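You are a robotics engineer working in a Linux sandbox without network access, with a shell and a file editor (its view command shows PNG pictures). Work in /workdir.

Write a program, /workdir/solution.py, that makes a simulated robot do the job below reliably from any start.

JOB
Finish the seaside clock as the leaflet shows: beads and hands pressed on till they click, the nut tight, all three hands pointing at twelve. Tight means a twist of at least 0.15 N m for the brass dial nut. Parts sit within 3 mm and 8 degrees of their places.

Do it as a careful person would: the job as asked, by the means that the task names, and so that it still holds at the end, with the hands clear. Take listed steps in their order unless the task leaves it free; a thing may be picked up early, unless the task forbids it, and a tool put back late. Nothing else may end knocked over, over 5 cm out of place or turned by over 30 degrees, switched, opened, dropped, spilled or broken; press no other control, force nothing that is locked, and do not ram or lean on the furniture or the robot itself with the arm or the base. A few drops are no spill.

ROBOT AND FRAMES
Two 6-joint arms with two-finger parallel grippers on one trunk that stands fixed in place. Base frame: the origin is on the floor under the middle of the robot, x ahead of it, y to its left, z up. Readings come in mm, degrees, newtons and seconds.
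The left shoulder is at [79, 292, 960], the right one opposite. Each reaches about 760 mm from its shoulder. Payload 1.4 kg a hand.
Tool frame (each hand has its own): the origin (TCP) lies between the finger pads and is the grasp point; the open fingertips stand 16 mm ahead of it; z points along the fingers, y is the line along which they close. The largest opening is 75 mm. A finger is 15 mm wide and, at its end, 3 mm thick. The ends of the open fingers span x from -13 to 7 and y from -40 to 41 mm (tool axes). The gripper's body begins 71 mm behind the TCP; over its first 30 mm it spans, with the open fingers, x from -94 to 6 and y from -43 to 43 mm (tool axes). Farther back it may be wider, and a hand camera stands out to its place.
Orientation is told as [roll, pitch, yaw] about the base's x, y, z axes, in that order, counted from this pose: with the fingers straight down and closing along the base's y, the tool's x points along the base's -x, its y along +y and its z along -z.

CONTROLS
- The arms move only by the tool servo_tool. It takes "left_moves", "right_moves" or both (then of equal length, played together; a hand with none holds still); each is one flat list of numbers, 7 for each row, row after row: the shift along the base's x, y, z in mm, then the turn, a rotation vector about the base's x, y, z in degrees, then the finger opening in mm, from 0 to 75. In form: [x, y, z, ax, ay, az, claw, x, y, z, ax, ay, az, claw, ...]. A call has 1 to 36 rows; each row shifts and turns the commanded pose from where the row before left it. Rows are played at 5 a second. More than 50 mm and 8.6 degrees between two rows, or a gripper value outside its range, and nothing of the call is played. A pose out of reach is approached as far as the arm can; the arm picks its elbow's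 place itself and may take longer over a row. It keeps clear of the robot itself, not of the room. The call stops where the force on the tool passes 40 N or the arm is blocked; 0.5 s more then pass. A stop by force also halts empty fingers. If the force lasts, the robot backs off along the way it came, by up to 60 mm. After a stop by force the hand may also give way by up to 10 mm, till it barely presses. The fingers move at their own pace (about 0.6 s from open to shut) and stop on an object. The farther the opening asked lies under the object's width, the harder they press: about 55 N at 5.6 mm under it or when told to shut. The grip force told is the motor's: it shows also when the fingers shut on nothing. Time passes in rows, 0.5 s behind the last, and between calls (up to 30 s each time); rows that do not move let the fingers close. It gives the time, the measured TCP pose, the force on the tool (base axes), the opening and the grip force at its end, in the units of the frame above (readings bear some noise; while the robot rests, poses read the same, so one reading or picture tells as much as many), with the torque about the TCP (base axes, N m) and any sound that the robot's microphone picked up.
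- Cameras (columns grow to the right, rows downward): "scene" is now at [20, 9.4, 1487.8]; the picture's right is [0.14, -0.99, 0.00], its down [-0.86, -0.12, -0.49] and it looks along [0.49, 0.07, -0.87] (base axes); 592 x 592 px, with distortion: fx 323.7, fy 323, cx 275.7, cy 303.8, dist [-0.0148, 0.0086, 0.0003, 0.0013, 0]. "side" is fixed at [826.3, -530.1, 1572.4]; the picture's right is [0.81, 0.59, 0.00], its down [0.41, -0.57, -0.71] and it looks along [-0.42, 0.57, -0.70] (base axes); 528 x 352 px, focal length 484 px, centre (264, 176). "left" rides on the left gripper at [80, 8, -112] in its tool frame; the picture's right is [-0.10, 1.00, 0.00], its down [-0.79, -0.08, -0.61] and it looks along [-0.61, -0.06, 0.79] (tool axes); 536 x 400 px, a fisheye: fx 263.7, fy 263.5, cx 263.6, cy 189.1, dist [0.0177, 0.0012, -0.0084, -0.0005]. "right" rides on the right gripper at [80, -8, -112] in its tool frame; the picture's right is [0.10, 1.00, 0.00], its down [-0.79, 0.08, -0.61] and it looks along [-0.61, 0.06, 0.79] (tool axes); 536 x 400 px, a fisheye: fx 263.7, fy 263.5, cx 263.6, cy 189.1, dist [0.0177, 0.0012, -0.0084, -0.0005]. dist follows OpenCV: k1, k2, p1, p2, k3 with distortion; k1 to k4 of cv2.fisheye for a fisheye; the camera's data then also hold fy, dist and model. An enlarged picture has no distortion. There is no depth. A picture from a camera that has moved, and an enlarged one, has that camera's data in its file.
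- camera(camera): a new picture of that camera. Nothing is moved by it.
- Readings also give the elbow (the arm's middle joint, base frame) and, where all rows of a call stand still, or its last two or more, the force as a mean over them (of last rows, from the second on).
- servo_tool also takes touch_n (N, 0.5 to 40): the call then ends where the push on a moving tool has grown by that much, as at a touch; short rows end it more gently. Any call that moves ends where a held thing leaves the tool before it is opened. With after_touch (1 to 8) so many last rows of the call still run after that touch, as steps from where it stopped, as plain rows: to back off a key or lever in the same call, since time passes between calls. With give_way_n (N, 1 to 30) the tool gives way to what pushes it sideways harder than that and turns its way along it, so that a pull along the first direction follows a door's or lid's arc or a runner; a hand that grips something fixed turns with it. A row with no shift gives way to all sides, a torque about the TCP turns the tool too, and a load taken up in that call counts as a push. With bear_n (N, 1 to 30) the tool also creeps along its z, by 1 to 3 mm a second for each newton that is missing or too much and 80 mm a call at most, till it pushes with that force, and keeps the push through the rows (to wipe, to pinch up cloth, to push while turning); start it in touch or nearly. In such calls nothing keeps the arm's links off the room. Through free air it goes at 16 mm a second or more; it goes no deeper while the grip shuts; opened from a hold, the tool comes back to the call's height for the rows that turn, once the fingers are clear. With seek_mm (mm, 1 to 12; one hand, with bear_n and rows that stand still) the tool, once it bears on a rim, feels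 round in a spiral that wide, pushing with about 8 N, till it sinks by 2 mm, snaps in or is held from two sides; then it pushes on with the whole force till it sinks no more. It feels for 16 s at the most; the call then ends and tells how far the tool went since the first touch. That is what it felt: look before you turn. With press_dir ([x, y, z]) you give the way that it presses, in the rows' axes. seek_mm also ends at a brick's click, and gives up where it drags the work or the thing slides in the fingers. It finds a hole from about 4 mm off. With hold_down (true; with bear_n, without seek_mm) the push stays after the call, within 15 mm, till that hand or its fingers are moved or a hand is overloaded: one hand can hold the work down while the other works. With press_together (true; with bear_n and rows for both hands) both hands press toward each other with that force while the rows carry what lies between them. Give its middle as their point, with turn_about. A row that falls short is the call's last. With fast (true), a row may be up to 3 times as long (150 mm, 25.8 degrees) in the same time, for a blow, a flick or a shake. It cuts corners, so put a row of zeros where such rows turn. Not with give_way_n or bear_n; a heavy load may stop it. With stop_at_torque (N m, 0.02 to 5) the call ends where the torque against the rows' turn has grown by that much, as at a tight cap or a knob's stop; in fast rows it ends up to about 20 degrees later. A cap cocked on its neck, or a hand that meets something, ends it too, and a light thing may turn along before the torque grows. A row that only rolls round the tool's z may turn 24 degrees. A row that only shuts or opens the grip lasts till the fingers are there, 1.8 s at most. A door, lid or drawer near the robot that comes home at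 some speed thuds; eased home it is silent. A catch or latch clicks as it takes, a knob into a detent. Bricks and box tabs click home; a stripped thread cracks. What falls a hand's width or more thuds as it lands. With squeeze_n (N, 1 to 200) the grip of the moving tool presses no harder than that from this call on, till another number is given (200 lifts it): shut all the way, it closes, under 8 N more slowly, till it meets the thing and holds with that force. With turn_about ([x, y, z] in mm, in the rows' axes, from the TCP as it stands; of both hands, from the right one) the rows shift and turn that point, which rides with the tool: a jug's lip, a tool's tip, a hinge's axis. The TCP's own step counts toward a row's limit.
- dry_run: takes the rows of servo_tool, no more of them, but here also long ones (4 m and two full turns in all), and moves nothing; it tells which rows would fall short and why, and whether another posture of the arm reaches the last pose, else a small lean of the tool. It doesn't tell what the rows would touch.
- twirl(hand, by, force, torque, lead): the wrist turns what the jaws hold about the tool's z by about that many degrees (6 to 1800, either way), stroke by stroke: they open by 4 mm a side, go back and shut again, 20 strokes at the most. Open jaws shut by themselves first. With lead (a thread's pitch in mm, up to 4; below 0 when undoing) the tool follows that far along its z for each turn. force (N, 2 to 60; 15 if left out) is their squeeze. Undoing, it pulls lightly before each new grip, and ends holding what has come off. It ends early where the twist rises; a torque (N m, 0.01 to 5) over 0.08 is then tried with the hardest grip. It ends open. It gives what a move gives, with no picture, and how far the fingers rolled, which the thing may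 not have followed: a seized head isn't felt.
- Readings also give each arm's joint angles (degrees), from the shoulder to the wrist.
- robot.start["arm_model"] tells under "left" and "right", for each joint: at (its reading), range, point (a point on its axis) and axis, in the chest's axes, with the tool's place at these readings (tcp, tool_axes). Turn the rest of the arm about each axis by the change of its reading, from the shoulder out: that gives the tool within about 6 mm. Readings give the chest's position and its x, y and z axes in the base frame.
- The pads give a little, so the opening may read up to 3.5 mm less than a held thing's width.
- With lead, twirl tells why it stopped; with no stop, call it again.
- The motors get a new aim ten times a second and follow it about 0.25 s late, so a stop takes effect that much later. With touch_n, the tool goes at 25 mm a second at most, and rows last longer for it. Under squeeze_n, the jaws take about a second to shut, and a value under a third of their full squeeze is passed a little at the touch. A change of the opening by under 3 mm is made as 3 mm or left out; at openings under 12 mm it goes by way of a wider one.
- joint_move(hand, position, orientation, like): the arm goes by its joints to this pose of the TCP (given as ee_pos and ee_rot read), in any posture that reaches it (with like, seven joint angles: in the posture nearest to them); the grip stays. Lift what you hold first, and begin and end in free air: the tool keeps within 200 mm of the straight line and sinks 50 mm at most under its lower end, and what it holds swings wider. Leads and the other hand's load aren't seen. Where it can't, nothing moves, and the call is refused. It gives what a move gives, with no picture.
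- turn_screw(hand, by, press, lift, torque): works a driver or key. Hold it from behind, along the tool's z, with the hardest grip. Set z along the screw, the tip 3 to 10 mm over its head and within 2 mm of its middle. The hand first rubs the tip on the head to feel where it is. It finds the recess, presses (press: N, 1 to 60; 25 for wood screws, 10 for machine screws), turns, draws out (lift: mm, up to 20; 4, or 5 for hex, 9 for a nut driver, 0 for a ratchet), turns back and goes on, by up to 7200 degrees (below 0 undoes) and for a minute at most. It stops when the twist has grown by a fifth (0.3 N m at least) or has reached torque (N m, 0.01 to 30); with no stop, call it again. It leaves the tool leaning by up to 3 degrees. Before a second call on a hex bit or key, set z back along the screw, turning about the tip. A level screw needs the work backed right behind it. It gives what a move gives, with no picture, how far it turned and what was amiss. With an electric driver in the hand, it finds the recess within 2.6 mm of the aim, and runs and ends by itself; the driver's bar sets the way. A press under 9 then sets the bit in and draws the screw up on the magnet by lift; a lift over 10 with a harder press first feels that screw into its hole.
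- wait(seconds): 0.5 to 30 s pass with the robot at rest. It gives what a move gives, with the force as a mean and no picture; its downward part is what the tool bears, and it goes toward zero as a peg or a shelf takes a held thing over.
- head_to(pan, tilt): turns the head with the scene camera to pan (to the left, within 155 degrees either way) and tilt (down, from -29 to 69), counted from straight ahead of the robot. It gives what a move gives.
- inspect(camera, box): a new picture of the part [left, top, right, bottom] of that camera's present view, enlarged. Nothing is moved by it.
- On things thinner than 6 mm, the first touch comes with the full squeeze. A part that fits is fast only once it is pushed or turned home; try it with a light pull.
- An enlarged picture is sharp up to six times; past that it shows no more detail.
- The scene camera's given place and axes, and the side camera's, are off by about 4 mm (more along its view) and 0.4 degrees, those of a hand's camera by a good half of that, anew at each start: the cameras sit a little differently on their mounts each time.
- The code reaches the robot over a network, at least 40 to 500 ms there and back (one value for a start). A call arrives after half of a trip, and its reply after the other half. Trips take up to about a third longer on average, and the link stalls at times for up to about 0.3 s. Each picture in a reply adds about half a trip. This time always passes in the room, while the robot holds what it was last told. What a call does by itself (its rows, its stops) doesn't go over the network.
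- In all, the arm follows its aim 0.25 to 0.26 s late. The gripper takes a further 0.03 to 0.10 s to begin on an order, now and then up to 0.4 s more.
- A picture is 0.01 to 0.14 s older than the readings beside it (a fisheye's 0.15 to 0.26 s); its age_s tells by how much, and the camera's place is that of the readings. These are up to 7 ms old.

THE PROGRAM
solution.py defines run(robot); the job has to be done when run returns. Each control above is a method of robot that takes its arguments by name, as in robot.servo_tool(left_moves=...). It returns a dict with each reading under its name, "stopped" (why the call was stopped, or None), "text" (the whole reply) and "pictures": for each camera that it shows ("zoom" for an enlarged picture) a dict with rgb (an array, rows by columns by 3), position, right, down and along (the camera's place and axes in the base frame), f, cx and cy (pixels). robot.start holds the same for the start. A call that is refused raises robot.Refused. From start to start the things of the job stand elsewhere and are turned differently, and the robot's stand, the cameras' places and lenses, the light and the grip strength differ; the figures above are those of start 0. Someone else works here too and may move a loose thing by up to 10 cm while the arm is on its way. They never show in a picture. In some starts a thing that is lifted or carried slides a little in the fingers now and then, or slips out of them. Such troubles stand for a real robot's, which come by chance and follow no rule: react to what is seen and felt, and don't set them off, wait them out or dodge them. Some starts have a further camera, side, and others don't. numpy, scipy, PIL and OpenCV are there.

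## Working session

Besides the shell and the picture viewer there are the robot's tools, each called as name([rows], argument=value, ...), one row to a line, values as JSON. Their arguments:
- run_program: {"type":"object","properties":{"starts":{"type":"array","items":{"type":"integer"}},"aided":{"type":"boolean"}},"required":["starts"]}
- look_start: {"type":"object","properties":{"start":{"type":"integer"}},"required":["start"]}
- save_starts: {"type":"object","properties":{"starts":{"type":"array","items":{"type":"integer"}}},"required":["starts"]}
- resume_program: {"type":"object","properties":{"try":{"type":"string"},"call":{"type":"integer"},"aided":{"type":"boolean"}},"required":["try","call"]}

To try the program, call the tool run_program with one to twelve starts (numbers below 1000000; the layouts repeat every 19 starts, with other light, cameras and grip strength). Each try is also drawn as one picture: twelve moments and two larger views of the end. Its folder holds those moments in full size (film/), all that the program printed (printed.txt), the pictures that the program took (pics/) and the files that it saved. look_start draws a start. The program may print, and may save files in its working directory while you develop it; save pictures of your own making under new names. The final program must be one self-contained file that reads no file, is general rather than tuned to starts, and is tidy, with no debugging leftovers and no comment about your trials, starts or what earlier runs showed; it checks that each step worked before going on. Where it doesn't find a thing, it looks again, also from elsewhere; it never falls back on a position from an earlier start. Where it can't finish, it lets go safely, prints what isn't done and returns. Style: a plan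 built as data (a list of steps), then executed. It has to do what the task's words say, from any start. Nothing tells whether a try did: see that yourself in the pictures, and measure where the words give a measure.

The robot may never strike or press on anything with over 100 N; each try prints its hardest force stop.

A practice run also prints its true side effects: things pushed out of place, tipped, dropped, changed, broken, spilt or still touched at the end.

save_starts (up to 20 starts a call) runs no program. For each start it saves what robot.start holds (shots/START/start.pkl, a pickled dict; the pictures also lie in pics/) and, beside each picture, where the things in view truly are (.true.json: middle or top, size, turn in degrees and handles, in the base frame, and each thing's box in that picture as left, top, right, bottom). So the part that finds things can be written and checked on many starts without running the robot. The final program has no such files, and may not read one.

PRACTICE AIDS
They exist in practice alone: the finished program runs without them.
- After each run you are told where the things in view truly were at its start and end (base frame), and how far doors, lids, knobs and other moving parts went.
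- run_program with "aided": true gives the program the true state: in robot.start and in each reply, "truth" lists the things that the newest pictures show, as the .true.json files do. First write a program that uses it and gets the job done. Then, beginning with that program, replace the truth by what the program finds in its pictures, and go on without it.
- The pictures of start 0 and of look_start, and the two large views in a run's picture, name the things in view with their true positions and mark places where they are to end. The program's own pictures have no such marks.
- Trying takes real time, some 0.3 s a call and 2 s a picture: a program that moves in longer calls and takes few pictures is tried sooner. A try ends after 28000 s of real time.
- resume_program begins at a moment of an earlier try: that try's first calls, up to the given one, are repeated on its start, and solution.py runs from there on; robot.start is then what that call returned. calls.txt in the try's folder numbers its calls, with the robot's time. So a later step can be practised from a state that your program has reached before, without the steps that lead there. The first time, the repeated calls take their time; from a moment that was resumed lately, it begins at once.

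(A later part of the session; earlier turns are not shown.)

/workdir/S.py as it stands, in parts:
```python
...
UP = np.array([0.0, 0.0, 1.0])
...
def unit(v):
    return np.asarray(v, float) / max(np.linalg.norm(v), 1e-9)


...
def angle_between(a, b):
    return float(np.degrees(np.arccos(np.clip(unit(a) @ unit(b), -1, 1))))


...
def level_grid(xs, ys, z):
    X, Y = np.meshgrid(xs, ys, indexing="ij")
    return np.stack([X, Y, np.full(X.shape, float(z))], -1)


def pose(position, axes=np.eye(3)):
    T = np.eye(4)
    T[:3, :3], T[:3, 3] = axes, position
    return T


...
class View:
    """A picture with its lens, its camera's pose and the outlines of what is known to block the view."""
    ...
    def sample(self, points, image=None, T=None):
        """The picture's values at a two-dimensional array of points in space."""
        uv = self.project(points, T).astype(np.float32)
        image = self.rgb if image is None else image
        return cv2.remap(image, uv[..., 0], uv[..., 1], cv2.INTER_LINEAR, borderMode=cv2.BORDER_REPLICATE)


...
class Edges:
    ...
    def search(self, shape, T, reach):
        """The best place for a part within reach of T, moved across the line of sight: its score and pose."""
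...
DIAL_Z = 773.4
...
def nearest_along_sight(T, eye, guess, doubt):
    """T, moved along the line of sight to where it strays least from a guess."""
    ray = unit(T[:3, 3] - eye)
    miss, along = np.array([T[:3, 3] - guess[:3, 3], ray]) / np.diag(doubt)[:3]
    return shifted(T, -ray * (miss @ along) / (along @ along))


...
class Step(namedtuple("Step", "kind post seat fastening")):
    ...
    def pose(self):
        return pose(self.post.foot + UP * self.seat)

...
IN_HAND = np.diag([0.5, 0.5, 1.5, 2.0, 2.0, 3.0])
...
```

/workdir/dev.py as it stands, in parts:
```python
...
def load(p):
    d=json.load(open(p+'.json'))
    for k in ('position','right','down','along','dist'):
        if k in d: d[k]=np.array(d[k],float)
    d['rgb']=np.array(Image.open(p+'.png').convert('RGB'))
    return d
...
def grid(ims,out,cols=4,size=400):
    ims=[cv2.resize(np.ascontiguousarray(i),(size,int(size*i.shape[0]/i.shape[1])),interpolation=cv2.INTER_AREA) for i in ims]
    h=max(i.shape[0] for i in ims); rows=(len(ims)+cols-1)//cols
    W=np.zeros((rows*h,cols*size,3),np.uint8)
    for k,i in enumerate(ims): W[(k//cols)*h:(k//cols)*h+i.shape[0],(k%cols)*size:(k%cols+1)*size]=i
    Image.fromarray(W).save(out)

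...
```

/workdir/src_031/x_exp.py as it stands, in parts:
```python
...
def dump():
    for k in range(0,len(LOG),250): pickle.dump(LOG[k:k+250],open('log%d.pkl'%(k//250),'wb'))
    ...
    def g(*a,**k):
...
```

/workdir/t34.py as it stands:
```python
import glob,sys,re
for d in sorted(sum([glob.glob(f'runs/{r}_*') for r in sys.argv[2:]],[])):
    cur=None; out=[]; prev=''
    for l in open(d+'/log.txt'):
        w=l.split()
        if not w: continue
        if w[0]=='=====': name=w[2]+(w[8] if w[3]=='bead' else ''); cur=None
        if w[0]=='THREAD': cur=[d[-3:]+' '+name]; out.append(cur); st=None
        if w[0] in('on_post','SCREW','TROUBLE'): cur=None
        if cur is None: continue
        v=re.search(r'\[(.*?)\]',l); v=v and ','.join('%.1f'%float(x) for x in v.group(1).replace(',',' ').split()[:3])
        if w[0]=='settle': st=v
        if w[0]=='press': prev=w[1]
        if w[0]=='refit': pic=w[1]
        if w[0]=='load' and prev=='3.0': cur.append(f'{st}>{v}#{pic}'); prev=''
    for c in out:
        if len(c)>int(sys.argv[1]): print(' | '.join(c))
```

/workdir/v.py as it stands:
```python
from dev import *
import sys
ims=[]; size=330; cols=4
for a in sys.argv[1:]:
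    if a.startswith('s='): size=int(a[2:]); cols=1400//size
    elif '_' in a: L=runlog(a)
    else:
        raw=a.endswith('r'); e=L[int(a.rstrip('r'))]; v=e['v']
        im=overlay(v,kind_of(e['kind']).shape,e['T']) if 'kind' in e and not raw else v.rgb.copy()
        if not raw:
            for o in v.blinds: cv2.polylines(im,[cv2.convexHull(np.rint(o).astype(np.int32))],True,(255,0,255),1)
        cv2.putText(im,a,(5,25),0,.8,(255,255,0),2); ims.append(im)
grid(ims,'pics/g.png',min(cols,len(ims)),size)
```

```bash
cd /workdir && awk '/===== the white bead on the pin at 2/{f=1} f' runs/031_start155/log.txt | cut -c1-130 | grep -v "^ *note\|sight" | head -48
```

```text
===== the white bead on the pin at 2  call 706 t 1168.7
find white bead s0.73 lean0 hd-118 [ 366.6 -150.5  751. ]
way right cost 0.6 hd 26 tilt 16 pinch None direct 1.8s
 refit 263 0.82 [ 0.7  0.4 -0.9  0.1 -0.1  0.2] tool [15.  -1.5 44.1] w 47.8
examine 262 white bead s0.73 lean0 hd-118 [ 366.6 -150.5  751. ] -> white bead s0.79 lean0 hd-33 [ 364.9 -151.5  751. ]
refit 264 0.83 [ 0.2  0.1 -0.2 -0.   0.   0. ] tool [14.7 -1.4 44.6] w 47.8
correct 0.2
settle True 4 [ 0.4  0.1 -0.8] sag 0.2
refit 265 0.68 [-0.6 -0.6  2.   0.1 -0.2  0. ] tool [ 4.3 -0.2 15.8] w 29.9
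correct -1.4
settle True 2 [0.6 0.3 0.8] sag -0.1
refit 266 0.73 [-0.7 -0.4  0.3  0.1 -0.2  0. ] tool [ 5.5  0.  18.9] w 29.9
correct -0.2
refit 267 0.56 [ 0.  -0.2 -0.   0.1 -0.1  0. ] tool [ 5.3 -0.  19. ] w 16.5
THREAD call 725
  refit 269 0.61 [ 0.1 -0.1  0.2  0.2 -1.1  0. ] tool [ 5.2 -0.1 18.8] w 16.5
 load True [-0.6 -0.7 20. ] 
 settle True 2 [-0.3  0.  -0.2] sag 0.0
 settle True 0 [-0.4 -0.  -0.8] sag -0.2
 press 3.0 [1.  1.3 5.8] [-1.18, -0.76, 4.78]
  refit 272 0.52 [-0.   0.   0.1  0.2 -0.3  0. ] tool [ 5.2 -0.1 18.7] w 16.5
 load True [1.1 1.7 6.7] 
 press 0 [2.3 2.9 8.9] [-2.38, -2.07, -0.38]
  refit 273 0.54 [-0.   0.   0.   0.1 -0.   0. ] tool [ 5.2 -0.1 18.7] w 16.5
 load True [2.3 2.9 9. ] 
 settle True 2 [0.7 0.7 1. ] sag 0.2
 settle False 10 [-0.6 -0.1  0.5] sag -0.1
 press 3.0 [-2.1 -1.9  2.1] [-3.07, -2.26, 4.17]
  refit 276 0.58 [-0.  -0.  -0.2 -0.4  0.4  0. ] tool [ 5.2 -0.1 18.8] w 16.5
 load True [-1.5 -1.4  3. ] 
 press 0 [-1.1 -1.1  4.1] [0.91, 0.08, 0.6]
  refit 277 0.58 [ 0.  -0.   0.  -0.  -0.1  0. ] tool [ 5.2 -0.1 18.8] w 16.5
 load True [-1.1 -1.2  3.9] 
 settle False 4 [1.4 0.8 0.9] sag 0.6
 settle True 6 [-0.1 -0.1  0.2] sag -0.2
 press 3.0 [0.5 0.4 7.3] [3.01, 2.13, 6.66]
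  refit 280 0.51 [-0.   0.   0.1  0.2 -0.1  0. ] tool [ 5.9 -0.2 17.5] w 16.5
 load True [0.7 0.7 7.8] 
 press 0 [0.8 0.8 8.2] [3.63, 2.56, 1.4]
  refit 281 0.51 [-0.   0.   0.   0.1  0.   0. ] tool [ 5.9 -0.1 17.4] w 16.5
 load True [0.8 0.9 8.3] 
 settle True 1 [-0.   0.5  0.8] sag -0.1
 settle True 5 [-0.1  0.2  0.7] sag -0.2
 press 3.0 [2.1 1.8 7.1] [0.02, -0.12, 4.51]
  refit 284 0.47 [-0.   0.  -0.  -0.1  0.3  0. ] tool [ 5.9 -0.1 17.5] w 16.5
 load True [2.4 2.6 7.9] 
 press 0 [2.3 2.9 8.4] [-1.4, -1.23, 0.84]
  refit 285 0.48 [-0.  0. -0. -0.  0.  0.] tool [ 5.9 -0.1 17.5] w 16.5
```

```bash
cd /workdir && python3 t34.py 5 031 | sed 's/[-0-9.,]*>//g' | cut -c1-260; python3 v.py s=280 031_start155 267 269 272 276 280 284 031_start147 128 131 135 139
```

```text
134 collar | 10.9,-11.2,25.0#194 | 0.7,-1.0,11.6#198 | 0.0,0.1,12.9#202 | -0.4,0.1,12.9#206 | -0.5,0.3,12.9#210 | -0.3,0.7,7.9#214 | -0.6,0.6,7.5#218 | -0.5,0.6,7.6#222 | -0.6,0.6,7.4#226 | -0.7,0.6,7.2#230
137 pink1 | -2.8,-1.5,2.6#103 | -4.6,-2.6,4.2#107 | -3.9,-2.2,3.5#111 | -4.9,-2.7,4.1#115 | -4.1,-2.2,3.6#119 | -4.3,-2.5,3.8#123 | 1.8,-0.5,8.0#127 | 1.9,1.8,8.0#131 | -0.3,-0.5,8.1#135 | 0.5,0.8,8.2#139
137 white2 | -1.2,-1.2,2.7#226 | 7.4,7.2,3.2#230 | -1.4,-1.4,2.6#234 | 2.0,1.9,8.0#238 | -0.2,-0.1,8.0#242 | 5.6,6.0,2.8#246 | 3.7,4.0,4.8#250 | 4.0,3.8,4.5#254 | 4.5,3.6,4.2#258 | 4.2,3.2,4.5#262
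137 white10 | 0.0,0.1,3.3#344 | 0.5,0.5,5.7#348 | -1.3,-2.2,3.5#352 | -0.1,-0.2,3.1#356 | -1.7,-2.8,2.4#360
140 pink1 | -2.3,-0.2,2.6#100 | -3.7,-0.3,4.3#104 | 4.6,-0.1,8.5#108 | 2.9,0.3,8.5#112 | -0.6,1.1,8.2#116 | 1.6,2.3,8.6#120 | 1.2,-0.3,8.3#124 | 3.0,0.7,8.4#128 | 3.2,1.6,8.3#132 | 1.7,0.5,7.9#136
140 pink5 | -1.4,-1.2,3.2#180 | 2.2,0.9,8.4#184 | 1.2,0.1,8.4#188 | 3.7,3.5,8.5#192 | 0.7,1.4,8.3#196 | -2.5,-1.7,4.2#200 | -2.7,-2.2,4.6#204 | -3.1,-2.2,4.9#208 | -2.5,-1.7,4.5#212 | -2.3,-1.8,4.7#216
144 pink5 | -1.0,-1.2,2.8#125 | 1.2,0.7,8.3#129 | 1.3,0.9,8.4#133 | 2.2,1.6,8.3#137 | 1.0,0.5,8.3#141 | -1.9,-1.5,4.5#145 | -1.8,-1.6,4.7#149 | -0.4,-0.6,7.8#153 | 8.5,7.7,3.2#157 | 6.5,6.1,4.4#161
144 pink5 | -1.5,-1.7,3.4#188 | -1.9,-2.2,4.3#192 | -1.7,-2.1,4.5#196 | -2.0,-2.1,4.5#200 | -1.5,-1.4,7.0#204 | -1.0,-0.7,2.3#208
144 white4 | -1.5,-1.1,3.1#265 | -2.0,-1.7,4.4#269 | -1.8,-1.6,4.4#273 | -2.2,-1.8,4.6#277 | -2.3,-1.8,4.7#281 | 24.3,18.1,3.4#285 | 2.3,1.5,8.2#289 | 2.6,1.8,8.1#293 | 0.1,-0.1,8.1#297 | -2.0,-1.6,4.2#301
147 pink5 | -1.3,-1.2,2.8#123 | 2.0,2.2,8.3#127 | 1.1,1.6,8.3#131 | 1.0,1.6,8.2#135 | 0.0,0.2,8.2#139 | -0.4,0.5,8.3#143 | -0.1,0.5,8.3#147 | 4.2,2.6,8.4#151 | -2.0,-2.3,4.1#155 | 2.4,2.7,9.0#159
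148 white2 | -1.6,-1.4,2.9#142 | -3.1,-2.3,4.6#146 | -3.1,-2.4,4.4#150 | -2.6,-1.9,4.4#154 | -2.8,-2.1,4.5#158 | 0.9,0.5,8.5#162 | 1.8,0.5,8.5#166 | 1.9,1.2,8.4#170 | -0.1,-0.5,8.3#174 | -2.6,-2.1,4.4#178
148 white2 | -1.1,-0.9,2.6#209 | -2.6,-1.6,4.6#213 | 0.7,0.3,8.2#217 | 3.1,1.7,8.2#221 | -2.8,-1.1,3.9#225 | -2.8,-1.0,4.5#229 | -2.0,-1.4,4.1#233 | 3.3,1.8,8.5#237 | 0.4,0.6,8.3#241 | 2.2,1.2,8.4#245
148 white4 | -1.4,-1.1,3.1#289 | -1.8,-1.4,4.6#293 | -2.2,-1.4,4.8#297 | -1.0,-0.7,7.6#301 | -0.7,-0.5,2.1#305
149 white4 | -1.2,-1.4,2.7#189 | -2.2,-2.2,4.5#193 | 1.5,0.7,7.9#197 | -1.7,-1.6,4.1#201 | -1.8,-1.7,4.3#205 | -1.9,-1.4,4.2#209 | -1.9,-1.6,4.3#213 | 12.1,14.5,2.8#217 | 0.1,-0.1,9.3#221 | -3.0,-2.8,5.3#225
155 white2 | 1.1,1.7,6.7#272 | -1.5,-1.4,3.0#276 | 0.7,0.7,7.8#280 | 2.4,2.6,7.9#284 | 0.7,1.0,7.9#288 | 0.4,1.1,7.8#292 | 1.4,0.3,7.7#296 | 3.7,3.3,7.7#300 | -2.2,-1.6,3.7#304 | -2.9,-2.2,4.4#308
155 white2 | -1.3,-1.5,2.7#340 | 0.8,0.8,8.0#344 | 0.7,0.6,8.0#348 | 1.5,1.1,8.0#352 | 0.7,0.8,7.9#356 | -2.2,-1.7,3.9#360 | 0.0,-0.9,8.2#364 | -2.2,-2.3,4.0#368 | -2.0,-1.8,4.1#372 | 1.0,1.0,8.7#376
155 white2 | -1.2,-1.6,2.8#407 | 8.1,6.8,3.0#411 | 6.9,5.6,3.7#415 | 5.1,3.5,4.6#419 | 0.2,0.3,8.7#423 | 1.1,2.1,8.7#427 | 2.7,-0.1,8.4#431 | 3.3,2.3,8.5#435 | -0.1,0.6,8.3#439 | -2.5,-2.0,4.1#443
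157 pink7 | 1.8,0.0,5.5#127 | -1.6,-0.5,4.0#131 | -1.9,-1.7,2.8#135 | -0.4,-0.0,2.5#139 | 0.3,0.1,0.3#143
157 pink11 | -1.4,-1.0,4.0#157 | -0.6,-0.9,4.0#161 | -1.1,-0.5,3.6#165 | 0.1,-0.3,3.1#169 | -1.7,-1.0,3.5#173 | -0.3,0.3,3.4#177 | 0.3,-0.8,3.5#181 | 2.1,1.0,2.3#185
```

View /workdir/pics/g.png

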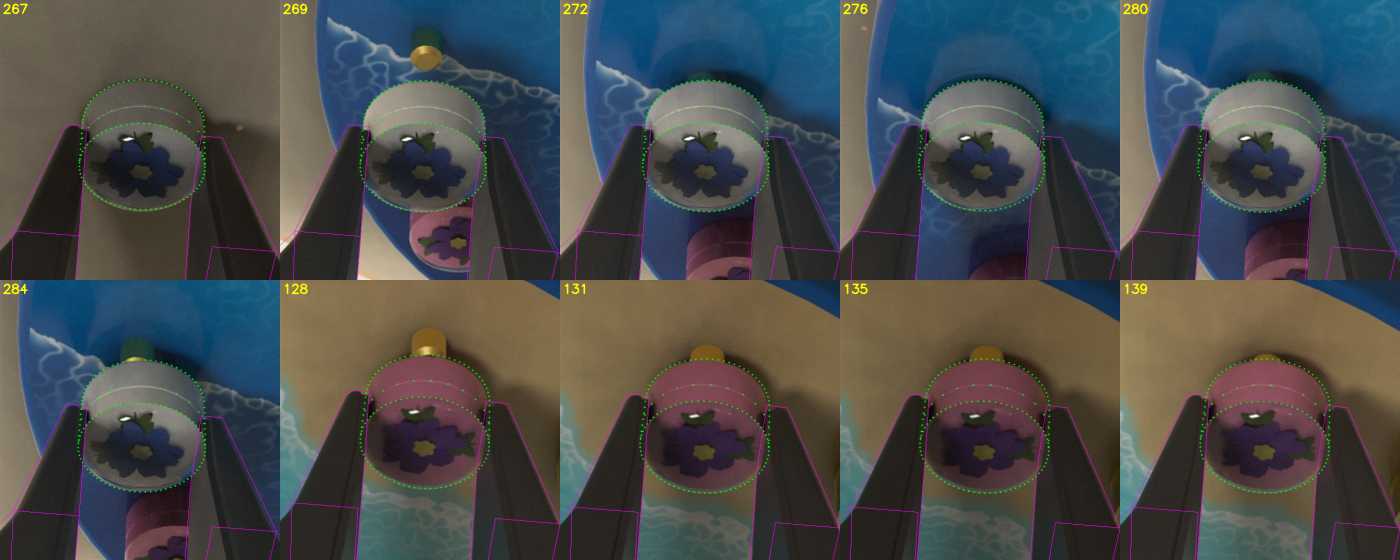

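```bash
cd /workdir && grep -n "PIN_HEIGHT *[=,]" src/d_dial.py; grep -n "down = " src_024/h_job.py; cat > t42.py <<'EOF'
import glob,sys,re,numpy as np
for run in sys.argv[1:]:
  rows={}
  for d in sorted(glob.glob(f'runs/{run}_*')):
    prev=''
    for l in open(d+'/log.txt'):
        w=l.split()
        if not w: continue
        if w[0]=='=====': name='bead' if w[3]=='bead' else w[2]
        v=re.search(r'\[(.*?)\]',l)
        if w[0]=='press': prev=w[1]
        if w[0]=='load' and prev=='3.0':
            x=[float(x) for x in v.group(1).split()[:3]]; rows.setdefault(name,[]).append([np.hypot(*x[:2]),x[2],0]); prev=''
        if w[0]=='HEARD' and 'snap' in l and rows.get(name): rows[name][-1][2]=1
  print(run)
  for n,r in rows.items():
    r=np.array(r); out=[]
    for z in np.arange(-2,20,.5):
        e=r[(r[:,1]>=z)&(r[:,1]<z+.5)]
        if len(e): out.append('%.1f:%d/%d(%.1f)'%(z,e[:,2].sum(),len(e),e[:,0].max()))
    print(' ',n,' '.join(out))
EOF
python3 t42.py 024 031
```

```text
7:PIN_CIRCLE, PIN_HEIGHT = 77.0, 5.0
8:PIN = Shape(2.5, PIN_HEIGHT, chamfer=0.9)
381:            down = (step.gap(self.carried) < max(0.5 * ledges[-1], 2.6)
384:                down = self.press_home(pushes.pop(0))
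024
  bead -2.0:0/2(9.3) -1.5:0/4(2.6) -1.0:4/7(10.8) -0.5:14/22(3.3) 0.0:39/40(1.7) 0.5:24/25(1.0) 1.0:23/24(1.7) 1.5:9/9(1.9) 2.0:4/5(3.1) 2.5:3/15(5.0) 3.0:1/20(2.7) 3.5:0/25(3.4) 4.0:0/4(5.6) 4.5:0/5(9.8) 5.0:0/3(2.5) 5.5:0/3(5.2) 6.0:0/2(7.4) 7.0:0/3(2.8) 7.5:0/1(4.0)
  collar -2.0:0/1(1.1) -1.0:0/9(1.0)
  nut -2.0:0/1(0.8) -1.5:0/3(1.5) -1.0:0/4(0.9) -0.5:0/1(0.4) 2.5:0/1(0.5) 15.0:0/1(2.3) 15.5:0/1(2.2) 18.5:0/1(2.7)
  hour -0.5:3/4(0.4) 0.0:4/4(0.5) 0.5:1/1(0.4) 2.0:1/1(0.2) 3.0:1/1(0.2) 3.5:0/1(0.2)
  minute -0.5:8/8(1.4) 0.0:1/1(0.4) 0.5:1/1(0.5)
  second -1.0:1/1(1.0) -0.5:4/5(1.9) 0.0:3/3(1.3) 0.5:1/1(0.3) 1.5:0/6(1.8) 2.0:0/4(2.1) 3.0:1/3(2.8)
031
  bead -1.5:0/1(1.7) -1.0:0/3(1.3) -0.5:2/5(0.9) 0.0:18/20(1.5) 0.5:25/28(1.8) 1.0:21/23(1.9) 1.5:24/25(2.0) 2.0:32/32(3.3) 2.5:7/22(18.9) 3.0:0/14(30.3) 3.5:0/15(8.9) 4.0:0/26(8.9) 4.5:0/22(6.2) 5.0:0/2(4.1) 5.5:1/5(2.9) 6.0:1/16(4.4) 6.5:0/9(2.8) 7.0:0/1(2.1) 7.5:0/11(5.0) 8.0:0/39(4.9) 8.5:0/11(5.1) 9.0:1/2(3.6)
  collar -1.5:0/1(0.6) -1.0:0/5(0.6) -0.5:0/2(0.9) 0.0:0/1(1.2) 0.5:0/2(0.5) 3.5:0/1(0.5) 7.0:0/2(0.9) 7.5:0/3(0.8) 11.5:0/1(1.2) 12.5:0/3(0.6)
  nut -2.0:0/1(0.4) -1.5:0/1(0.6) -1.0:0/3(1.4) -0.5:0/1(0.4) 0.0:0/4(0.9) 1.5:0/1(0.6) 2.0:0/1(0.9) 4.0:0/1(0.5) 8.0:0/1(2.2) 8.5:0/1(1.6) 9.0:0/1(1.7) 9.5:0/1(1.4) 14.5:0/1(3.0) 15.0:0/1(2.3)
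  hour -1.0:0/2(0.4) 0.0:6/6(0.6) 0.5:2/2(0.3)
  minute -1.5:0/1(0.9) -0.5:4/4(1.3) 0.0:5/5(1.4) 9.0:0/1(4.9)
  second -1.0:4/4(1.5) -0.5:1/2(1.4) 0.0:2/2(1.7) 0.5:2/3(5.7) 1.0:0/1(1.9) 1.5:1/4(1.4) 2.0:0/2(2.2)
```

```bash
cd /workdir && cat > t43.py <<'EOF'
from dev import *
from S import *
import re,sys
from multiprocessing import Pool
def rawlog(d): return [e for f in sorted(glob.glob(f'{d}/log[0-9]*.pkl')) for e in pickle.load(open(f,'rb'))]
def f(d):
    L=rawlog(d); D=[e for e in L if 'dial' in e][0]['dial']; rows=[]; prev=''; pics=[]
    for l in open(d+'/log.txt'):
        w=l.split()
        if not w: continue
        if w[0]=='=====': name=w[2]; pics=[]
        if w[0]=='examine': pics=[int(w[1])]
        if w[0]=='THREAD': n=0; pre=list(pics)
        v=re.search(r'\[(.*?)\]',l)
        if w[0]=='press': prev=w[1]
        if w[0]=='refit': pic=int(w[1]); pics.append(pic)
        if w[0]=='load' and prev=='3.0' and pic<len(L):
            x=D[:3,:3]@[float(x) for x in v.group(1).split()[:3]]; e=L[pic]; ray=unit(e['T'][:3,3]-e['view']['T'][:3,3]); side=unit(np.cross(ray,UP)); up=np.cross(side,ray)
            rows.append(dict(d=d[5:],name=name,n=n,x=x,ray=ray,side=side,up=up,click=0,pic=pic,pre=pre,hand=e['hand'])); prev=''; n+=1
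        if w[0]=='HEARD' and 'snap' in l and rows: rows[-1]['click']=1
    return rows
if __name__=='__main__':
  for run in sys.argv[1:]:
    R=sum(Pool(2).map(f,sorted(glob.glob(f'runs/{run}_*'))),[]); pickle.dump(R,open(f'press_{run}.pkl','wb'))
    B=[r for r in R if r['name'] in('red','yellow','pink','white')]
    for r in B: y=r['x']-1.3*UP; r['al']=y@r['ray']; r['pe']=y@r['up']; r['si']=y@r['side']; r['th']=angle_between(r['ray'],-UP)
    C=[r for r in B if r['click']]; print(run,len(C))
    st=lambda e,k:'%.1f±%.1f'%(np.mean([r[k] for r in e]),np.std([r[k] for r in e]))
    print(' perp',st(C,'pe'),np.percentile([r['pe'] for r in C],[0,2,98,100]).round(1),'side',st(C,'si'),'along',st(C,'al'))
    F=[r for r in B if r['n']==0 and abs(r['pe'])<1.2 and abs(r['si'])<1.2]
    print(' kind',[(n,st([r for r in F if r['name']==n],'al')) for n in('red','yellow','pink','white')])
    print(' start',[(d[-3:],st([r for r in F if r['d']==d],'al')) for d in sorted({r['d'] for r in F})])
    print(' theta',[(t,st(e,'al'),len(e)) for t in range(20,80,10) for e in [[r for r in F if t<=r['th']<t+10]] if e])
    print(' first rounds not clicked',' '.join('(%.1f %.1f %.1f)'%(r['pe'],r['si'],r['al']) for r in B if r['n']==0 and not r['click']))
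EOF
python3 t43.py 024 031
```

```text
024 121
 perp -0.3±0.5 [-0.9 -0.8  1.4  1.6] side 0.0±0.2 along 0.7±1.0
 kind [('red', '0.9±1.7'), ('yellow', '0.3±1.2'), ('pink', '0.6±1.0'), ('white', '0.2±1.4')]
 start [('114', '0.4±1.4'), ('116', '-0.5±1.2'), ('117', '0.6±0.0'), ('119', '0.4±0.8'), ('120', '0.4±1.5'), ('122', '0.6±1.1'), ('123', '-0.4±1.9'), ('124', '0.2±0.7'), ('126', '1.0±0.3'), ('127', '0.5±1.7'), ('131', '0.7±1.0'), ('132', '0.8±0.9')]
 theta [(30, '0.8±0.2', 3), (40, '0.3±1.1', 58), (50, '0.2±1.5', 30), (60, '1.9±1.3', 7)]
 first rounds not clicked (-1.1 -0.2 2.2) (0.9 0.4 -3.0) (1.0 -0.1 -2.1) (0.8 0.4 -2.8) (5.3 1.3 0.4) (1.7 -0.2 -0.9) (1.5 0.6 -1.3) (1.8 0.3 -0.7) (2.2 0.9 -1.0) (4.3 0.3 -0.6) (8.7 2.0 5.2) (1.6 -0.3 -0.5) (1.9 0.4 -0.9) (0.4 -0.1 -2.5) (-0.2 -0.0 3.3) (1.9 0.6 0.8) (5.4 0.2 0.6) (-0.6 0.0 2.8) (1.7 0.0 -1.6) (0.4 -0.1 -3.3) (-1.2 0.1 2.8) (0.2 -1.0 -4.2) (1.7 0.3 -1.5) (4.3 -0.4 -1.1) (5.0 0.3 -1.3) (4.6 0.0 -1.2) (-0.7 -0.1 -0.1) (1.4 -0.1 -2.0) (3.4 -0.4 -0.3) (1.5 0.2 -2.0) (1.2 -0.2 -2.4) (2.1 -0.3 -1.0) (1.0 -0.0 -0.9) (1.4 -0.4 -1.8) (-1.4 0.1 0.9) (1.1 0.1 -3.2) (-0.9 0.0 1.5) (-1.1 0.1 0.8) (1.7 0.5 -1.3) (1.5 0.9 -1.6) (4.4 0.5 0.5) (-1.3 0.0 3.3) (1.5 1.2 -1.7) (-0.8 0.2 1.8) (2.0 -1.0 -0.9)
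031 132
 perp -0.2±1.1 [-1.  -0.7  3.   8.1] side 0.1±0.2 along -0.5±1.1
 kind [('red', '0.5±1.2'), ('yellow', '-0.4±1.0'), ('pink', '-1.2±1.4'), ('white', '-1.1±1.2')]
 start [('134', '-0.8±1.0'), ('135', '-0.3±1.0'), ('136', '-1.1±0.6'), ('137', '-0.7±1.5'), ('138', '0.4±1.0'), ('140', '-1.4±1.5'), ('144', '-1.7±0.8'), ('147', '-1.4±1.6'), ('148', '-1.1±1.1'), ('149', '-0.6±1.2'), ('155', '-0.8±1.2'), ('157', '0.1±1.2')]
 theta [(20, '0.7±0.6', 6), (30, '-1.6±0.5', 11), (40, '-1.4±1.0', 65), (50, '-0.4±1.3', 27), (60, '0.9±0.6', 10), (70, '1.4±0.3', 3)]
 first rounds not clicked (-1.2 -0.0 1.8) (-1.0 0.1 -1.0) (5.9 0.1 -1.1) (-1.0 0.1 -0.3) (5.8 0.5 -2.2) (4.3 -0.5 -2.5) (5.1 0.2 -1.9) (-1.2 0.2 -1.4) (4.9 0.3 -2.1) (-0.6 -0.1 -3.4) (-1.4 0.2 -1.0) (-0.0 -0.0 -2.2) (5.5 0.4 -1.8) (1.9 -0.1 -0.7) (4.9 0.5 -1.6) (4.5 0.1 -2.8) (0.9 0.4 -2.2) (4.4 -0.1 -2.8) (-0.8 0.1 1.7) (-0.7 0.2 -2.6) (-0.2 -0.0 -2.6) (5.2 0.6 -2.0) (0.9 -0.1 -4.1) (-1.2 0.0 0.6) (4.2 0.0 -2.4) (4.5 -0.5 -2.3) (-0.3 0.0 -2.1) (-0.4 0.0 -3.1) (5.1 0.1 -2.2) (-0.2 -0.2 -2.6) (4.2 0.4 -2.7) (-1.5 -0.0 -1.3) (4.4 0.5 -2.3) (0.6 -0.8 -5.5) (-0.2 -0.4 -2.3) (-0.8 -0.1 -1.6) (-0.6 -0.0 1.4) (-0.3 0.2 -2.6) (-0.2 0.4 -1.9) (-0.4 -0.2 -2.5) (-1.1 -0.0 1.1) (5.4 -0.0 -1.7) (4.4 -0.0 -3.2) (5.8 -0.3 -1.6) (-0.4 0.1 -2.3) (4.3 0.1 -2.3) (4.5 0.2 -3.3) (4.7 0.4 -2.5) (5.1 -0.8 -2.6) (-0.4 0.5 -2.3) (-0.3 0.6 -2.4) (4.3 0.4 -3.4) (-0.9 -0.1 0.4) (4.1 1.1 -1.7) (1.9 0.2 -2.5) (4.5 0.5 -2.9) (-1.3 0.1 1.9)
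```

```bash
cd /workdir && cat > t44.py <<'EOF'
from dev import *
from S import *
import sys
for run in sys.argv[1:]:
    R=pickle.load(open(f'press_{run}.pkl','rb'))
    for r in R:
        r['th']=angle_between(r['ray'],-UP); T=pose(r['x']); P=nearest_along_sight(T,r['x']-130*r['ray'],pose(r['x']*UP),IN_HAND)[:3,3]
        r['g']=P[2]; r['a']=np.hypot(*P[:2]); r['m']=(P-r['x'])@r['ray']
    B=[r for r in R if r['name'] in('red','yellow','pink','white') and r['n']==0]
    print(run)
    for lo,hi in((0,40),(40,45),(45,50),(50,55),(55,60),(60,90)):
        e=[r for r in B if lo<=r['th']<hi]; ok=[r for r in e if r['g']<2.2]
        if ok: print('  ',lo,hi,'n',len(e),'in',len(ok),'g %.1f move %.1f±%.1f'%(np.mean([r['g'] for r in ok]),np.mean([r['m'] for r in ok]),np.std([r['m'] for r in ok])),'short',sum(2.2<=r['g']<5 for r in e),'long',sum(r['g']>=5 for r in e))
    for n in('collar','nut','hour','minute','second'): print('  ',n,' '.join('%.1f/%.1f/%.1f%s'%(r['g'],r['a'],r['m'],'*'*r['click']) for r in R if r['name']==n and r['x'][2]<4.5))
EOF
python3 t44.py 024 031; awk '/===== the collar/{f=1} f' runs/031_start134/log.txt | cut -c1-130 | grep -v "^ *note\|sight" | head -24;  python3 v.py s=280 031_start134 191 194 198 202 218
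```

```text
024
   0 40 n 4 in 3 g 0.4 move -0.1±0.2 short 0 long 1
   40 45 n 33 in 29 g 0.5 move 0.1±0.6 short 1 long 3
   45 50 n 32 in 27 g 0.8 move 0.1±1.0 short 1 long 4
   50 55 n 20 in 17 g 0.7 move -0.1±0.9 short 3 long 0
   55 60 n 20 in 11 g 0.5 move -0.5±1.3 short 8 long 1
   60 90 n 22 in 7 g 0.8 move -2.2±0.5 short 15 long 0
   collar -1.2/0.3/0.4 -0.4/0.6/-0.9 -0.8/0.4/-0.1 -1.2/0.1/0.5 -1.0/0.4/0.4 -0.9/0.4/0.2 -1.1/0.1/0.5 -0.8/0.7/-0.2 -0.7/0.3/-0.4 -0.9/0.1/-1.3
   nut -0.6/0.2/-1.2 -0.2/0.0/-0.5 -0.1/0.2/-1.8 -0.7/0.3/-1.8 -0.1/0.1/-1.5 -0.2/0.1/-0.8 2.4/0.3/0.6 -0.1/0.1/-0.8 -0.3/0.1/-1.0 -0.1/0.1/-1.0 -0.2/0.1/-1.0
   hour -0.0/0.0/-0.1* 0.3/0.2/0.4* 0.1/0.0/-0.2* 0.1/0.3/0.1* 0.6/0.3/-0.5* 0.2/0.1/-0.2* 1.9/0.2/0.1* -0.0/0.1/-0.1* 0.2/0.1/-0.5* 4.0/0.1/-0.2 3.5/0.1/-0.3* -0.7/0.2/0.5
   minute 0.3/0.3/-0.8* 0.8/0.2/-0.5* 0.8/0.1/-1.7* 0.3/0.3/-0.2* 0.9/0.3/-1.8* 0.1/0.1/-0.4* 0.4/0.1/-0.6* 0.0/0.1/-0.5* 0.3/0.2/-0.9* 0.3/0.1/-0.7*
   second 0.8/0.1/-1.5* 1.4/0.7/1.8 -13.3/4.9/13.6 2.5/0.3/2.0 1.2/0.8/2.0 3.4/2.8/-0.7* -0.0/0.1/-0.9 2.0/0.6/-0.5 1.1/0.3/-2.2* 1.1/0.8/1.2 0.7/0.3/-0.7* 0.8/0.7/1.6 5.1/0.9/-2.5 1.1/0.5/-1.5* 0.4/0.1/-1.3* 1.2/0.3/1.0 -14.4/0.8/8.3 -20.0/4.0/12.0 -21.0/5.1/14.3 -13.7/0.5/5.9 -12.1/1.2/10.8 -5.2/3.1/2.1 -4.2/1.2/0.7 1.7/0.4/0.3 0.3/0.2/-1.1* 1.2/0.5/0.6 0.6/0.3/-0.5* 1.1/1.6/1.1 0.9/0.1/-0.4* 1.9/0.3/0.0 0.8/0.1/-1.9*
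031
   0 40 n 19 in 17 g 0.8 move 1.1±0.9 short 0 long 2
   40 45 n 50 in 40 g 0.8 move 1.5±0.7 short 0 long 10
   45 50 n 37 in 25 g 0.7 move 1.7±0.7 short 2 long 10
   50 55 n 22 in 17 g 0.6 move 0.6±0.8 short 1 long 4
   55 60 n 11 in 10 g 0.8 move 0.6±1.3 short 0 long 1
   60 90 n 18 in 15 g 0.7 move -0.7±0.9 short 3 long 0
   collar 3.2/0.2/0.7 -1.1/0.2/0.1 -0.1/0.8/-0.6 -0.9/0.1/0.9 -0.5/0.1/-0.6 -0.6/0.3/-0.1 -0.6/0.5/-0.2 0.3/0.1/0.7 -1.1/0.2/0.1 -1.2/0.6/0.0 -1.0/0.2/1.5 1.1/0.3/-0.3
   nut 4.0/0.1/0.6 2.1/0.1/-0.8 -0.6/0.2/-0.8 -0.0/0.1/-0.9 -0.2/0.1/-0.5* -0.1/0.1/0.1 0.6/0.2/-1.1 2.6/0.3/-0.9* -0.0/0.0/0.3 -0.9/0.1/0.2 -1.1/0.2/-0.5 0.0/0.0/0.0 0.0/0.1/-1.6
   hour 0.8/0.1/-0.1* 0.2/0.1/0.4* 0.1/0.1/0.0* -0.6/0.2/-0.4 0.3/0.1/0.1* 0.4/0.2/-0.7* -0.7/0.1/-0.4 0.7/0.2/-0.8* 0.7/0.1/-0.8* 0.2/0.2/-0.1*
   minute 1.0/0.3/-0.9* -0.7/0.3/-1.1 0.4/0.1/-0.9* 0.2/0.3/-0.4* 0.7/0.3/-1.4* 0.5/0.3/-1.2* 0.4/0.3/-0.6* 0.2/0.1/-0.6* 0.4/0.2/-0.2* 0.7/0.3/-1.6*
   second 0.5/0.3/-1.7* 1.2/0.1/0.6 0.6/0.1/0.1* 0.8/0.3/-1.8* 0.6/0.1/-1.8* 2.3/0.2/-0.8 1.0/0.2/-1.8* 1.5/1.8/1.4 1.7/1.1/0.2 1.0/0.9/1.2 -1.5/4.5/4.0 0.2/1.1/1.8 1.0/0.3/-0.1* 1.7/0.2/0.1* -0.1/0.2/-0.6 0.4/0.1/-1.4* 1.0/0.2/-1.3* 0.8/0.2/-1.9*
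===== the collar on the arbor  call 531 t 608.6
find collar s0.95 lean0 hd-53 [323.1 246.1 758. ]
way left cost 0.5 hd -27 tilt 12 pinch None direct 1.4s
 refit 186 0.70 [-0.   0.   0.   0.   0.1 -0.1] tool [ 9.5  2.8 44.3] w 63.5
examine 185 collar s0.95 lean0 hd-53 [323.1 246.1 758. ] -> collar s0.67 lean0 hd-73 [322.6 248.  758. ]
refit 187 0.68 [ 0.1 -0.1 -0.2 -0.   0.1 -0. ] tool [ 9.3  2.7 44.6] w 63.5
correct 0.2
settle True 1 [-0.4 -0.   0.1] sag -0.1
refit 188 0.69 [-0.1 -0.7 -0.2  0.1  0.  -0. ] tool [ 2.6 -0.5 18.6] w 45.6
correct 0.1
refit 189 0.63 [ 1.   0.1  0.   0.1 -0.  -0. ] tool [ 2.1 -0.  18.5] w 32.3
THREAD call 546
  refit 191 0.60 [ 0.   0.  -0.   0.4  0.2  0. ] tool [ 2.1 -0.  18.5] w 32.3
 load True [ 0.4  1.5 44.1] 
  press 0 [ 3.3 -3.6 40.6] [-6.49, 5.49, -0.9]
 settle False 3 [ 3.1 -2.9  7.3] HELD UP
  press 0 [ 5.9 -5.9 43.1] [-3.79, 3.14, -0.64]
 settle False 3 [ 5.8 -4.9  9.8] HELD UP
 press 3.0 [ 10.3 -11.3  24.4] [-4.14, 3.6, 2.18]
  refit 194 0.11 [-0.1 -0.2  0.6  3.2  0.2  0.3] tool [ 1.9 -0.2 18. ] w 31.2
 load False [ 10.9 -11.2  25. ] 
 press 0 [ 12.3 -12.6  28.7] [-1.61, 1.67, -0.35]
  refit 195 0.03 [-0.3 -0.2 -0.6  2.8  2.5  0.1] tool [ 2.3 -0.3 19.1] w 31.2
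 load False [ 12.3 -12.6  28.7] 
```

View /workdir/pics/g.png

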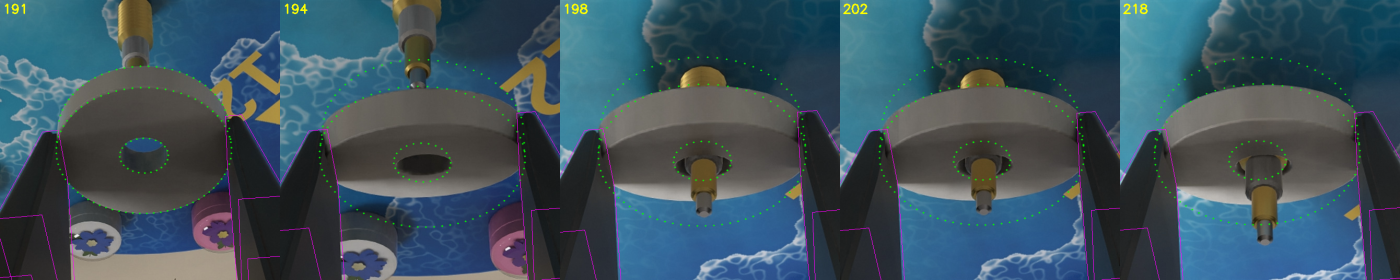

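```bash
cd /workdir && grep -n "^BEAD" src_024/d_parts.py; awk '/===== the nut/{f=1} f' runs/031_start157/log.txt | cut -c1-130 | grep -v "^ *note\|sight\|refit" | sed -n '52,92p'; sed -n '/^def spot_dial/,$p' src/d_dial.py; ls runs/031_start157/pics | tail -8
```

```text
8:BEAD = Shape(8.89, 8.8, 3.0, through=False, seam=5.4, dome=2.2)
  press 10.0 [-1.2 -1.1  5.6] [-3.07, -0.53, 9.03]
  press 0 [ 1.4 -1.2  7.7] [-8.5, -5.58, -0.1]
 on_post [ 0.  -0.  -1.7 -0.8  0.2  0. ]
  press 0 [ 6.9  3.4 26.2] [-10.38, -4.04, -0.15]
 settle False 3 [ 6.9  3.2 14.7] HELD UP
 settle True 1 [-0.1  0.2  1. ] sag 0.5
  press 10.0 [-1.4 -0.9  5.4] [-5.57, -1.39, 10.71]
  press 0 [-0.7 -0.8  7.3] [-5.25, -3.19, -0.05]
 on_post [ 0.  -0.  -1.8 -0.7  0.2  0. ]
 settle False 6 [-1.4 -0.7 -0.9] sag 0.2
 settle True 6 [-0.7  0.1 -0.9] sag 0.2
  press 10.0 [-1.4 -1.3  4.9] [-1.26, -0.45, 10.73]
  press 0 [ 0.3 -1.   7.1] [0.73, 0.74, 0.9]
 on_post [ 0.  -0.  -2.  -0.7  0.2  0. ]
 settle True 2 [-0.7 -0.8  0.3] sag -0.1
  press 10.0 [-1.4 -1.2  5. ] [-5.03, -1.89, 9.57]
  press 0 [ 0.6 -1.3  7. ] [2.59, 2.06, 1.77]
 on_post [ 0.  -0.  -2.2 -0.7  0.2  0. ]
 settle True 4 [-0.1 -0.  -0.4] sag 0.7
  press 10.0 [-1.3 -1.   5.2] [3.35, 1.36, 10.25]
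  press 0 [ 0.5 -0.3  8. ] [-6.14, -4.61, -0.14]
 on_post [ 0.  -0.  -2.5 -0.7  0.2  0. ]
  press 0 [13.4  6.6 31.9] [-9.08, -3.28, -0.04]
 settle False 4 [13.5  6.4 21.2] HELD UP
  press 0 [11.1  5.6 27.3] [-6.91, -3.06, -0.71]
 settle False 2 [11.1  5.4 16.6] HELD UP
  press 0 [14.9  7.1 30.6] [-9.49, -3.24, -0.61]
 settle False 2 [15.   6.9 19.9] HELD UP
TROUBLE carry_out the fingers do not get round the nut | call 1125 pic 332 | carry_out screw take_again
RECOVER call 1125
TROUBLE recover the dial is not to be seen | call 1138 pic 332 | recover find_dial
RECOVER call 1138
TROUBLE recover the dial is not to be seen | call 1147 pic 332 | recover find_dial
RECOVER call 1147
TROUBLE recover the dial is not to be seen | call 1156 pic 332 | recover find_dial
RECOVER call 1156
TROUBLE recover the dial is not to be seen | call 1165 pic 332 | recover find_dial
RECOVER call 1165
TROUBLE recover the dial is not to be seen | call 1174 pic 332 | recover find_dial
RECOVER call 1174
TROUBLE recover the dial is not to be seen | call 1183 pic 332 | recover find_dial
def spot_dial(view):
    """Rough middle of the dial in a wide picture."""
    grid = level_grid(np.arange(150, 800, 3.0), np.arange(-450, 500, 3.0), DIAL_Z)
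    rgb = view.sample(grid).astype(float)
    labels, _ = ndimage.label(ndimage.binary_closing(rgb[..., 2] > 1.25 * rgb[..., 0] + 20))
    for k in np.argsort(-np.bincount(labels.ravel())[1:])[:4]:
        points = grid[labels == k + 1][:, :2].astype(np.float32)
        centre, radius = cv2.minEnclosingCircle(points)
        if abs(radius - DIAL_RADIUS) < 12 and len(points) * 9 > 0.55 * np.pi * radius ** 2:
            return np.r_[centre, DIAL_Z]
    return None


class Dial:
    """The dial's place, and its print as the mark by which a camera finds its own pose."""

    SPAN = np.arange(-96, 96.01, PRINT_STEP)
    PATCH = 16

    def __init__(self, view, rough):
        self.T = self._find_pins(view, rough)
        self.grid = level_grid(self.SPAN, self.SPAN, 0)
        face = view.sample(apply(self.T, self.grid))
        self.print, self.colours = self._detail(face), blur(face, 2.0)
        self.patches = self._choose_patches(view)

    @property
    def centre(self):
        return self.T[:3, 3]

    @property
    def heading(self):
        return heading_of(self.T[:3, 0])

    @staticmethod
    def _find_pins(view, rough):
        """The dial's pose from its ring of pins; the ring also corrects the pose of the view."""
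        coarse, fine = Edges(view, rough, 0.8), Edges(view, rough, 10)
        rim = coarse.refine(RIM, pose(rough), 10 * np.eye(6)[:, :3], (5, 4, 3, 2, 1.5, 1))[:3, 3]
        centre = view.on_level(view.project(rim), DIAL_Z)
        view.T = shifted(view.T, centre - rim)
        grid = level_grid(centre[0] + Dial.SPAN, centre[1] + Dial.SPAN, DIAL_Z)
        rgb, radius = view.sample(grid), level_distance(grid, centre)
        sand = (radius > 60) & (radius < 88) & (rgb[..., 0] > rgb[..., 2])
        if not sand.any():
            raise Trouble("the dial's beach is not in view")

        def ring_at(heading):
            return [fine.search(PIN, pose(centre + turn([0, 0, heading]) @ pin_foot(h)), 1.6) for h in range(12)]

        headings = heading_of(centre - grid[sand].mean(0)) + np.arange(-14, 14.1, 1.0)
        twelve = max(headings, key=lambda heading: sum(score for score, _ in ring_at(heading)))
        found, model = [], []
        for hour, (_, T) in enumerate(ring_at(twelve)):
            T = fine.refine(PIN, fine.search(PIN, T, 1.5)[1], np.eye(6)[:, :2], (0.3,) * 5)
            if fine.score(PIN, T) > 0.3:
                found.append(T[:3, 3])
                model.append(pin_foot(hour))
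        if len(found) < 9:
            raise Trouble("the dial's pins are not all in view")
        pixels, first = view.project(found), view.T.copy()

        def misfit(x):
            lean = turn([x[4], x[5], 0])
            view.T = pose(centre + x[3] * lean @ (first[:3, 3] - centre), lean @ first[:3, :3])
            ring = centre + [x[0], x[1], 0] + np.array(model) @ turn([0, 0, x[2]]).T
            return np.r_[(ring - view.on_level(pixels, DIAL_Z))[:, :2].ravel() / 0.1, x[4:] / 0.4]

        x = least_squares(misfit, [0, 0, twelve, 1, 0, 0], loss="soft_l1").x
        if np.median(np.abs(misfit(x))) > 3:
            raise Trouble("the dial's pins do not form a ring")
        return pose(centre + [x[0], x[1], 0], turn([0, 0, x[2]]))

    @staticmethod
    def _detail(rgb):
        grey = rgb.astype(np.float32) @ np.float32([0.65, 0.35, 0.0])
        return blur(grey, 1.0) - blur(grey, 5.0)

    def _choose_patches(self, view):
        eye = apply(inverse(self.T), view.eye)
        free = np.linalg.norm(self.grid, axis=-1) < 92
        for foot, height, radius in [(np.zeros(3), 36, 7)] + [(pin_foot(h), 7, 4.5) for h in range(12)]:
            for z in np.linspace(0, height, 10):
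                shadow = eye + (foot + z * UP - eye) * eye[2] / (eye[2] - z)
                free &= np.linalg.norm(self.grid - shadow, axis=-1) > radius
        size = 2 * self.PATCH + 1
        corner = np.sqrt(np.maximum(cv2.cornerMinEigenVal(self.print, size - 8, 3), 0))
        free = ndimage.minimum_filter(free, size - 6)
        good = free & (corner > 0.12 * np.percentile(corner[free], 95))
        cells = range(self.PATCH + 2, len(self.SPAN) - self.PATCH - 2, 15)
        return [(i, j) for i in cells for j in cells if good[i, j]]

    def follow(self, view, rough):
        """Find the dial again by its print, wherever it has got to; tells whether that worked."""
        before, coarse = self.T, self.grid[::4, ::4]
        known = self.colours[40:-40:4, 40:-40:4]
        source, tried = blur(view.rgb, 1.5), []
        for heading in np.arange(-180, 180, 3.0):
            T = pose(rough, turn([0, 0, heading]))
            score = cv2.matchTemplate(view.sample(apply(T, coarse), source), known, cv2.TM_CCOEFF_NORMED)
            offset = (np.array(np.unravel_index(np.argmax(score), score.shape)) - 10) * 4 * PRINT_STEP
            tried.append((score.max(), T @ pose([*offset, 0])))
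        self.T = max(tried, key=lambda entry: entry[0])[1]
        for reach in (6.0, 2.0):
            points, places = self._matches(view, view.T, reach)
            M = None if points is None else cv2.estimateAffinePartial2D(
                np.float32(points[:, :2]), np.float32(places[:, :2]), ransacReprojThreshold=0.8)[0]
            if M is None:
                self.T = before
                return False
            self.T = pose([*M @ [*self.T[:2, 3], 1], DIAL_Z], turn([0, 0, self.heading + heading_of(M[:, 0])]))
        return True

    def _matches(self, view, T, reach):
        """Points of the print, and the pixels at which the picture shows them."""
        n, pad = self.PATCH, int(reach / PRINT_STEP)
        span = self.SPAN[0] + np.arange(-pad, len(self.SPAN) + pad) * PRINT_STEP
        grid = apply(self.T, level_grid(span, span, 0))
        density = view.f[0] * PRINT_STEP / np.linalg.norm(T[:3, 3] - self.T[:3, 3])
        source = blur(view.rgb, 0.35 * density) if density > 1.5 else view.rgb
        seen = self._detail(view.sample(grid, source, T))
        inside = view.inside(view.project(grid, T), 2)
        points, places = [], []
        for i, j in self.patches:
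            if not inside[i + pad, j + pad]:
                continue
            score = cv2.matchTemplate(seen[i - n:i + n + 2 * pad + 1, j - n:j + n + 2 * pad + 1],
                                      self.print[i - n:i + n + 1, j - n:j + n + 1], cv2.TM_CCOEFF_NORMED)
            at = peak(score)
            if at is not None and score.max() > 0.55:
                points.append(self.grid[i, j])
                places.append(self.grid[i, j] + np.r_[at - pad, 0] * PRINT_STEP)
        if len(points) < 8:
            return None, None
        return apply(self.T, points), apply(self.T, places)

    def locate(self, view):
        """The true pose of the camera that took a picture of the dial, or None."""
        wide = [(40.0, pitch, side) for side in (0, 5, -5) for pitch in (0, 4, -4, 8, -8)]
        for reach, pitch, side in [(8.0, 0, 0), (20.0, 0, 0), *wide]:
            T = self._fit_camera(view, view.T @ pose([0, 0, 0], turn([pitch, side, 0])), reach)
            if T is not None:
                return T
        return None

    def _fit_camera(self, view, guess, reach):
        T = guess
        for stage, search in enumerate((reach, 3.0, 1.6)):
            points, places = self._matches(view, T, search)
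            if points is None:
                return None
            _, keep = cv2.findHomography(points[:, :2], places[:, :2], cv2.RANSAC, 1.2 if stage == 0 else 0.6)
            if keep is None or keep.sum() < 18:
                return None
            keep = keep.ravel() > 0
            points, rays = points[keep], (places[keep] - T[:3, 3]) @ T[:3, :3]

            def misfit(step):
                S = stepped(T, step)
                out = rays @ S[:3, :3].T
                hit = S[:3, 3] + out * (DIAL_Z - S[2, 3]) / out[:, 2:]
                return np.r_[(hit - points)[:, :2].ravel() / 0.15, difference(S, guess) / ([30] * 3 + [6] * 3)]

            fit = least_squares(misfit, np.zeros(6), loss="soft_l1", diff_step=None, x_scale=[1] * 3 + [0.3] * 3)
            T = stepped(T, fit.x)
        return T

978_zoom.json
978_zoom.png
982_zoom.json
982_zoom.png
996_zoom.json
996_zoom.png
997_zoom.json
997_zoom.png
```

```bash
cd /workdir && ls runs/031_start157/pics | grep scene.png | tr '\n' ' '; python3 - <<'EOF'
from dev import *
from S import *
d='runs/031_start157/pics/'
fs=sorted([f for f in os.listdir(d) if f.endswith('scene.png')],key=lambda f:int(f.split('_')[0]))
ims=[]
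for f in fs[1:4]:
    v=View(load(d+f[:-4])); ims.append(v.rgb)
    grid_=level_grid(np.arange(150,800,3.0),np.arange(-450,500,3.0),DIAL_Z); rgb=v.sample(grid_).astype(float)
    m=ndimage.binary_closing(rgb[...,2]>1.25*rgb[...,0]+20); labels,_=ndimage.label(m)
    for k in np.argsort(-np.bincount(labels.ravel())[1:])[:2]:
        P=grid_[labels==k+1][:,:2].astype(np.float32); c,r=cv2.minEnclosingCircle(P); print(f,np.round(c),round(r),len(P)*9/np.pi/r**2)
grid(ims[:2],'pics/g.png',2,500)
EOF
```

```text
000_scene.png 022_scene.png 1193_scene.png 1195_scene.png 1197_scene.png 1199_scene.png 1201_scene.png 1202_scene.png 1204_scene.png 1206_scene.png 1208_scene.png 1210_scene.png 1211_scene.png 1213_scene.png 1215_scene.png 1217_scene.png 1219_scene.png 1220_scene.png 1222_scene.png 1224_scene.png 1226_scene.png 1228_scene.png 1229_scene.png 1231_scene.png 1233_scene.png 1235_scene.png 1237_scene.png 1238_scene.png 1240_scene.png 1242_scene.png 1244_scene.png 1246_scene.png 1247_scene.png 1249_scene.png 1251_scene.png 1253_scene.png 1255_scene.png 1256_scene.png 1258_scene.png 1260_scene.png 1262_scene.png 1264_scene.png 022_scene.png [558. -51.] 94 0.6933328026189773
022_scene.png [ 781. -140.] 16 0.6303071532586624
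1193_scene.png [555. -51.] 93 0.5329367651030474
1193_scene.png [ 781. -140.] 16 0.6194397885473062
1195_scene.png [554. -51.] 94 0.534085722741415
1195_scene.png [ 782. -140.] 17 0.6170243700524061
```

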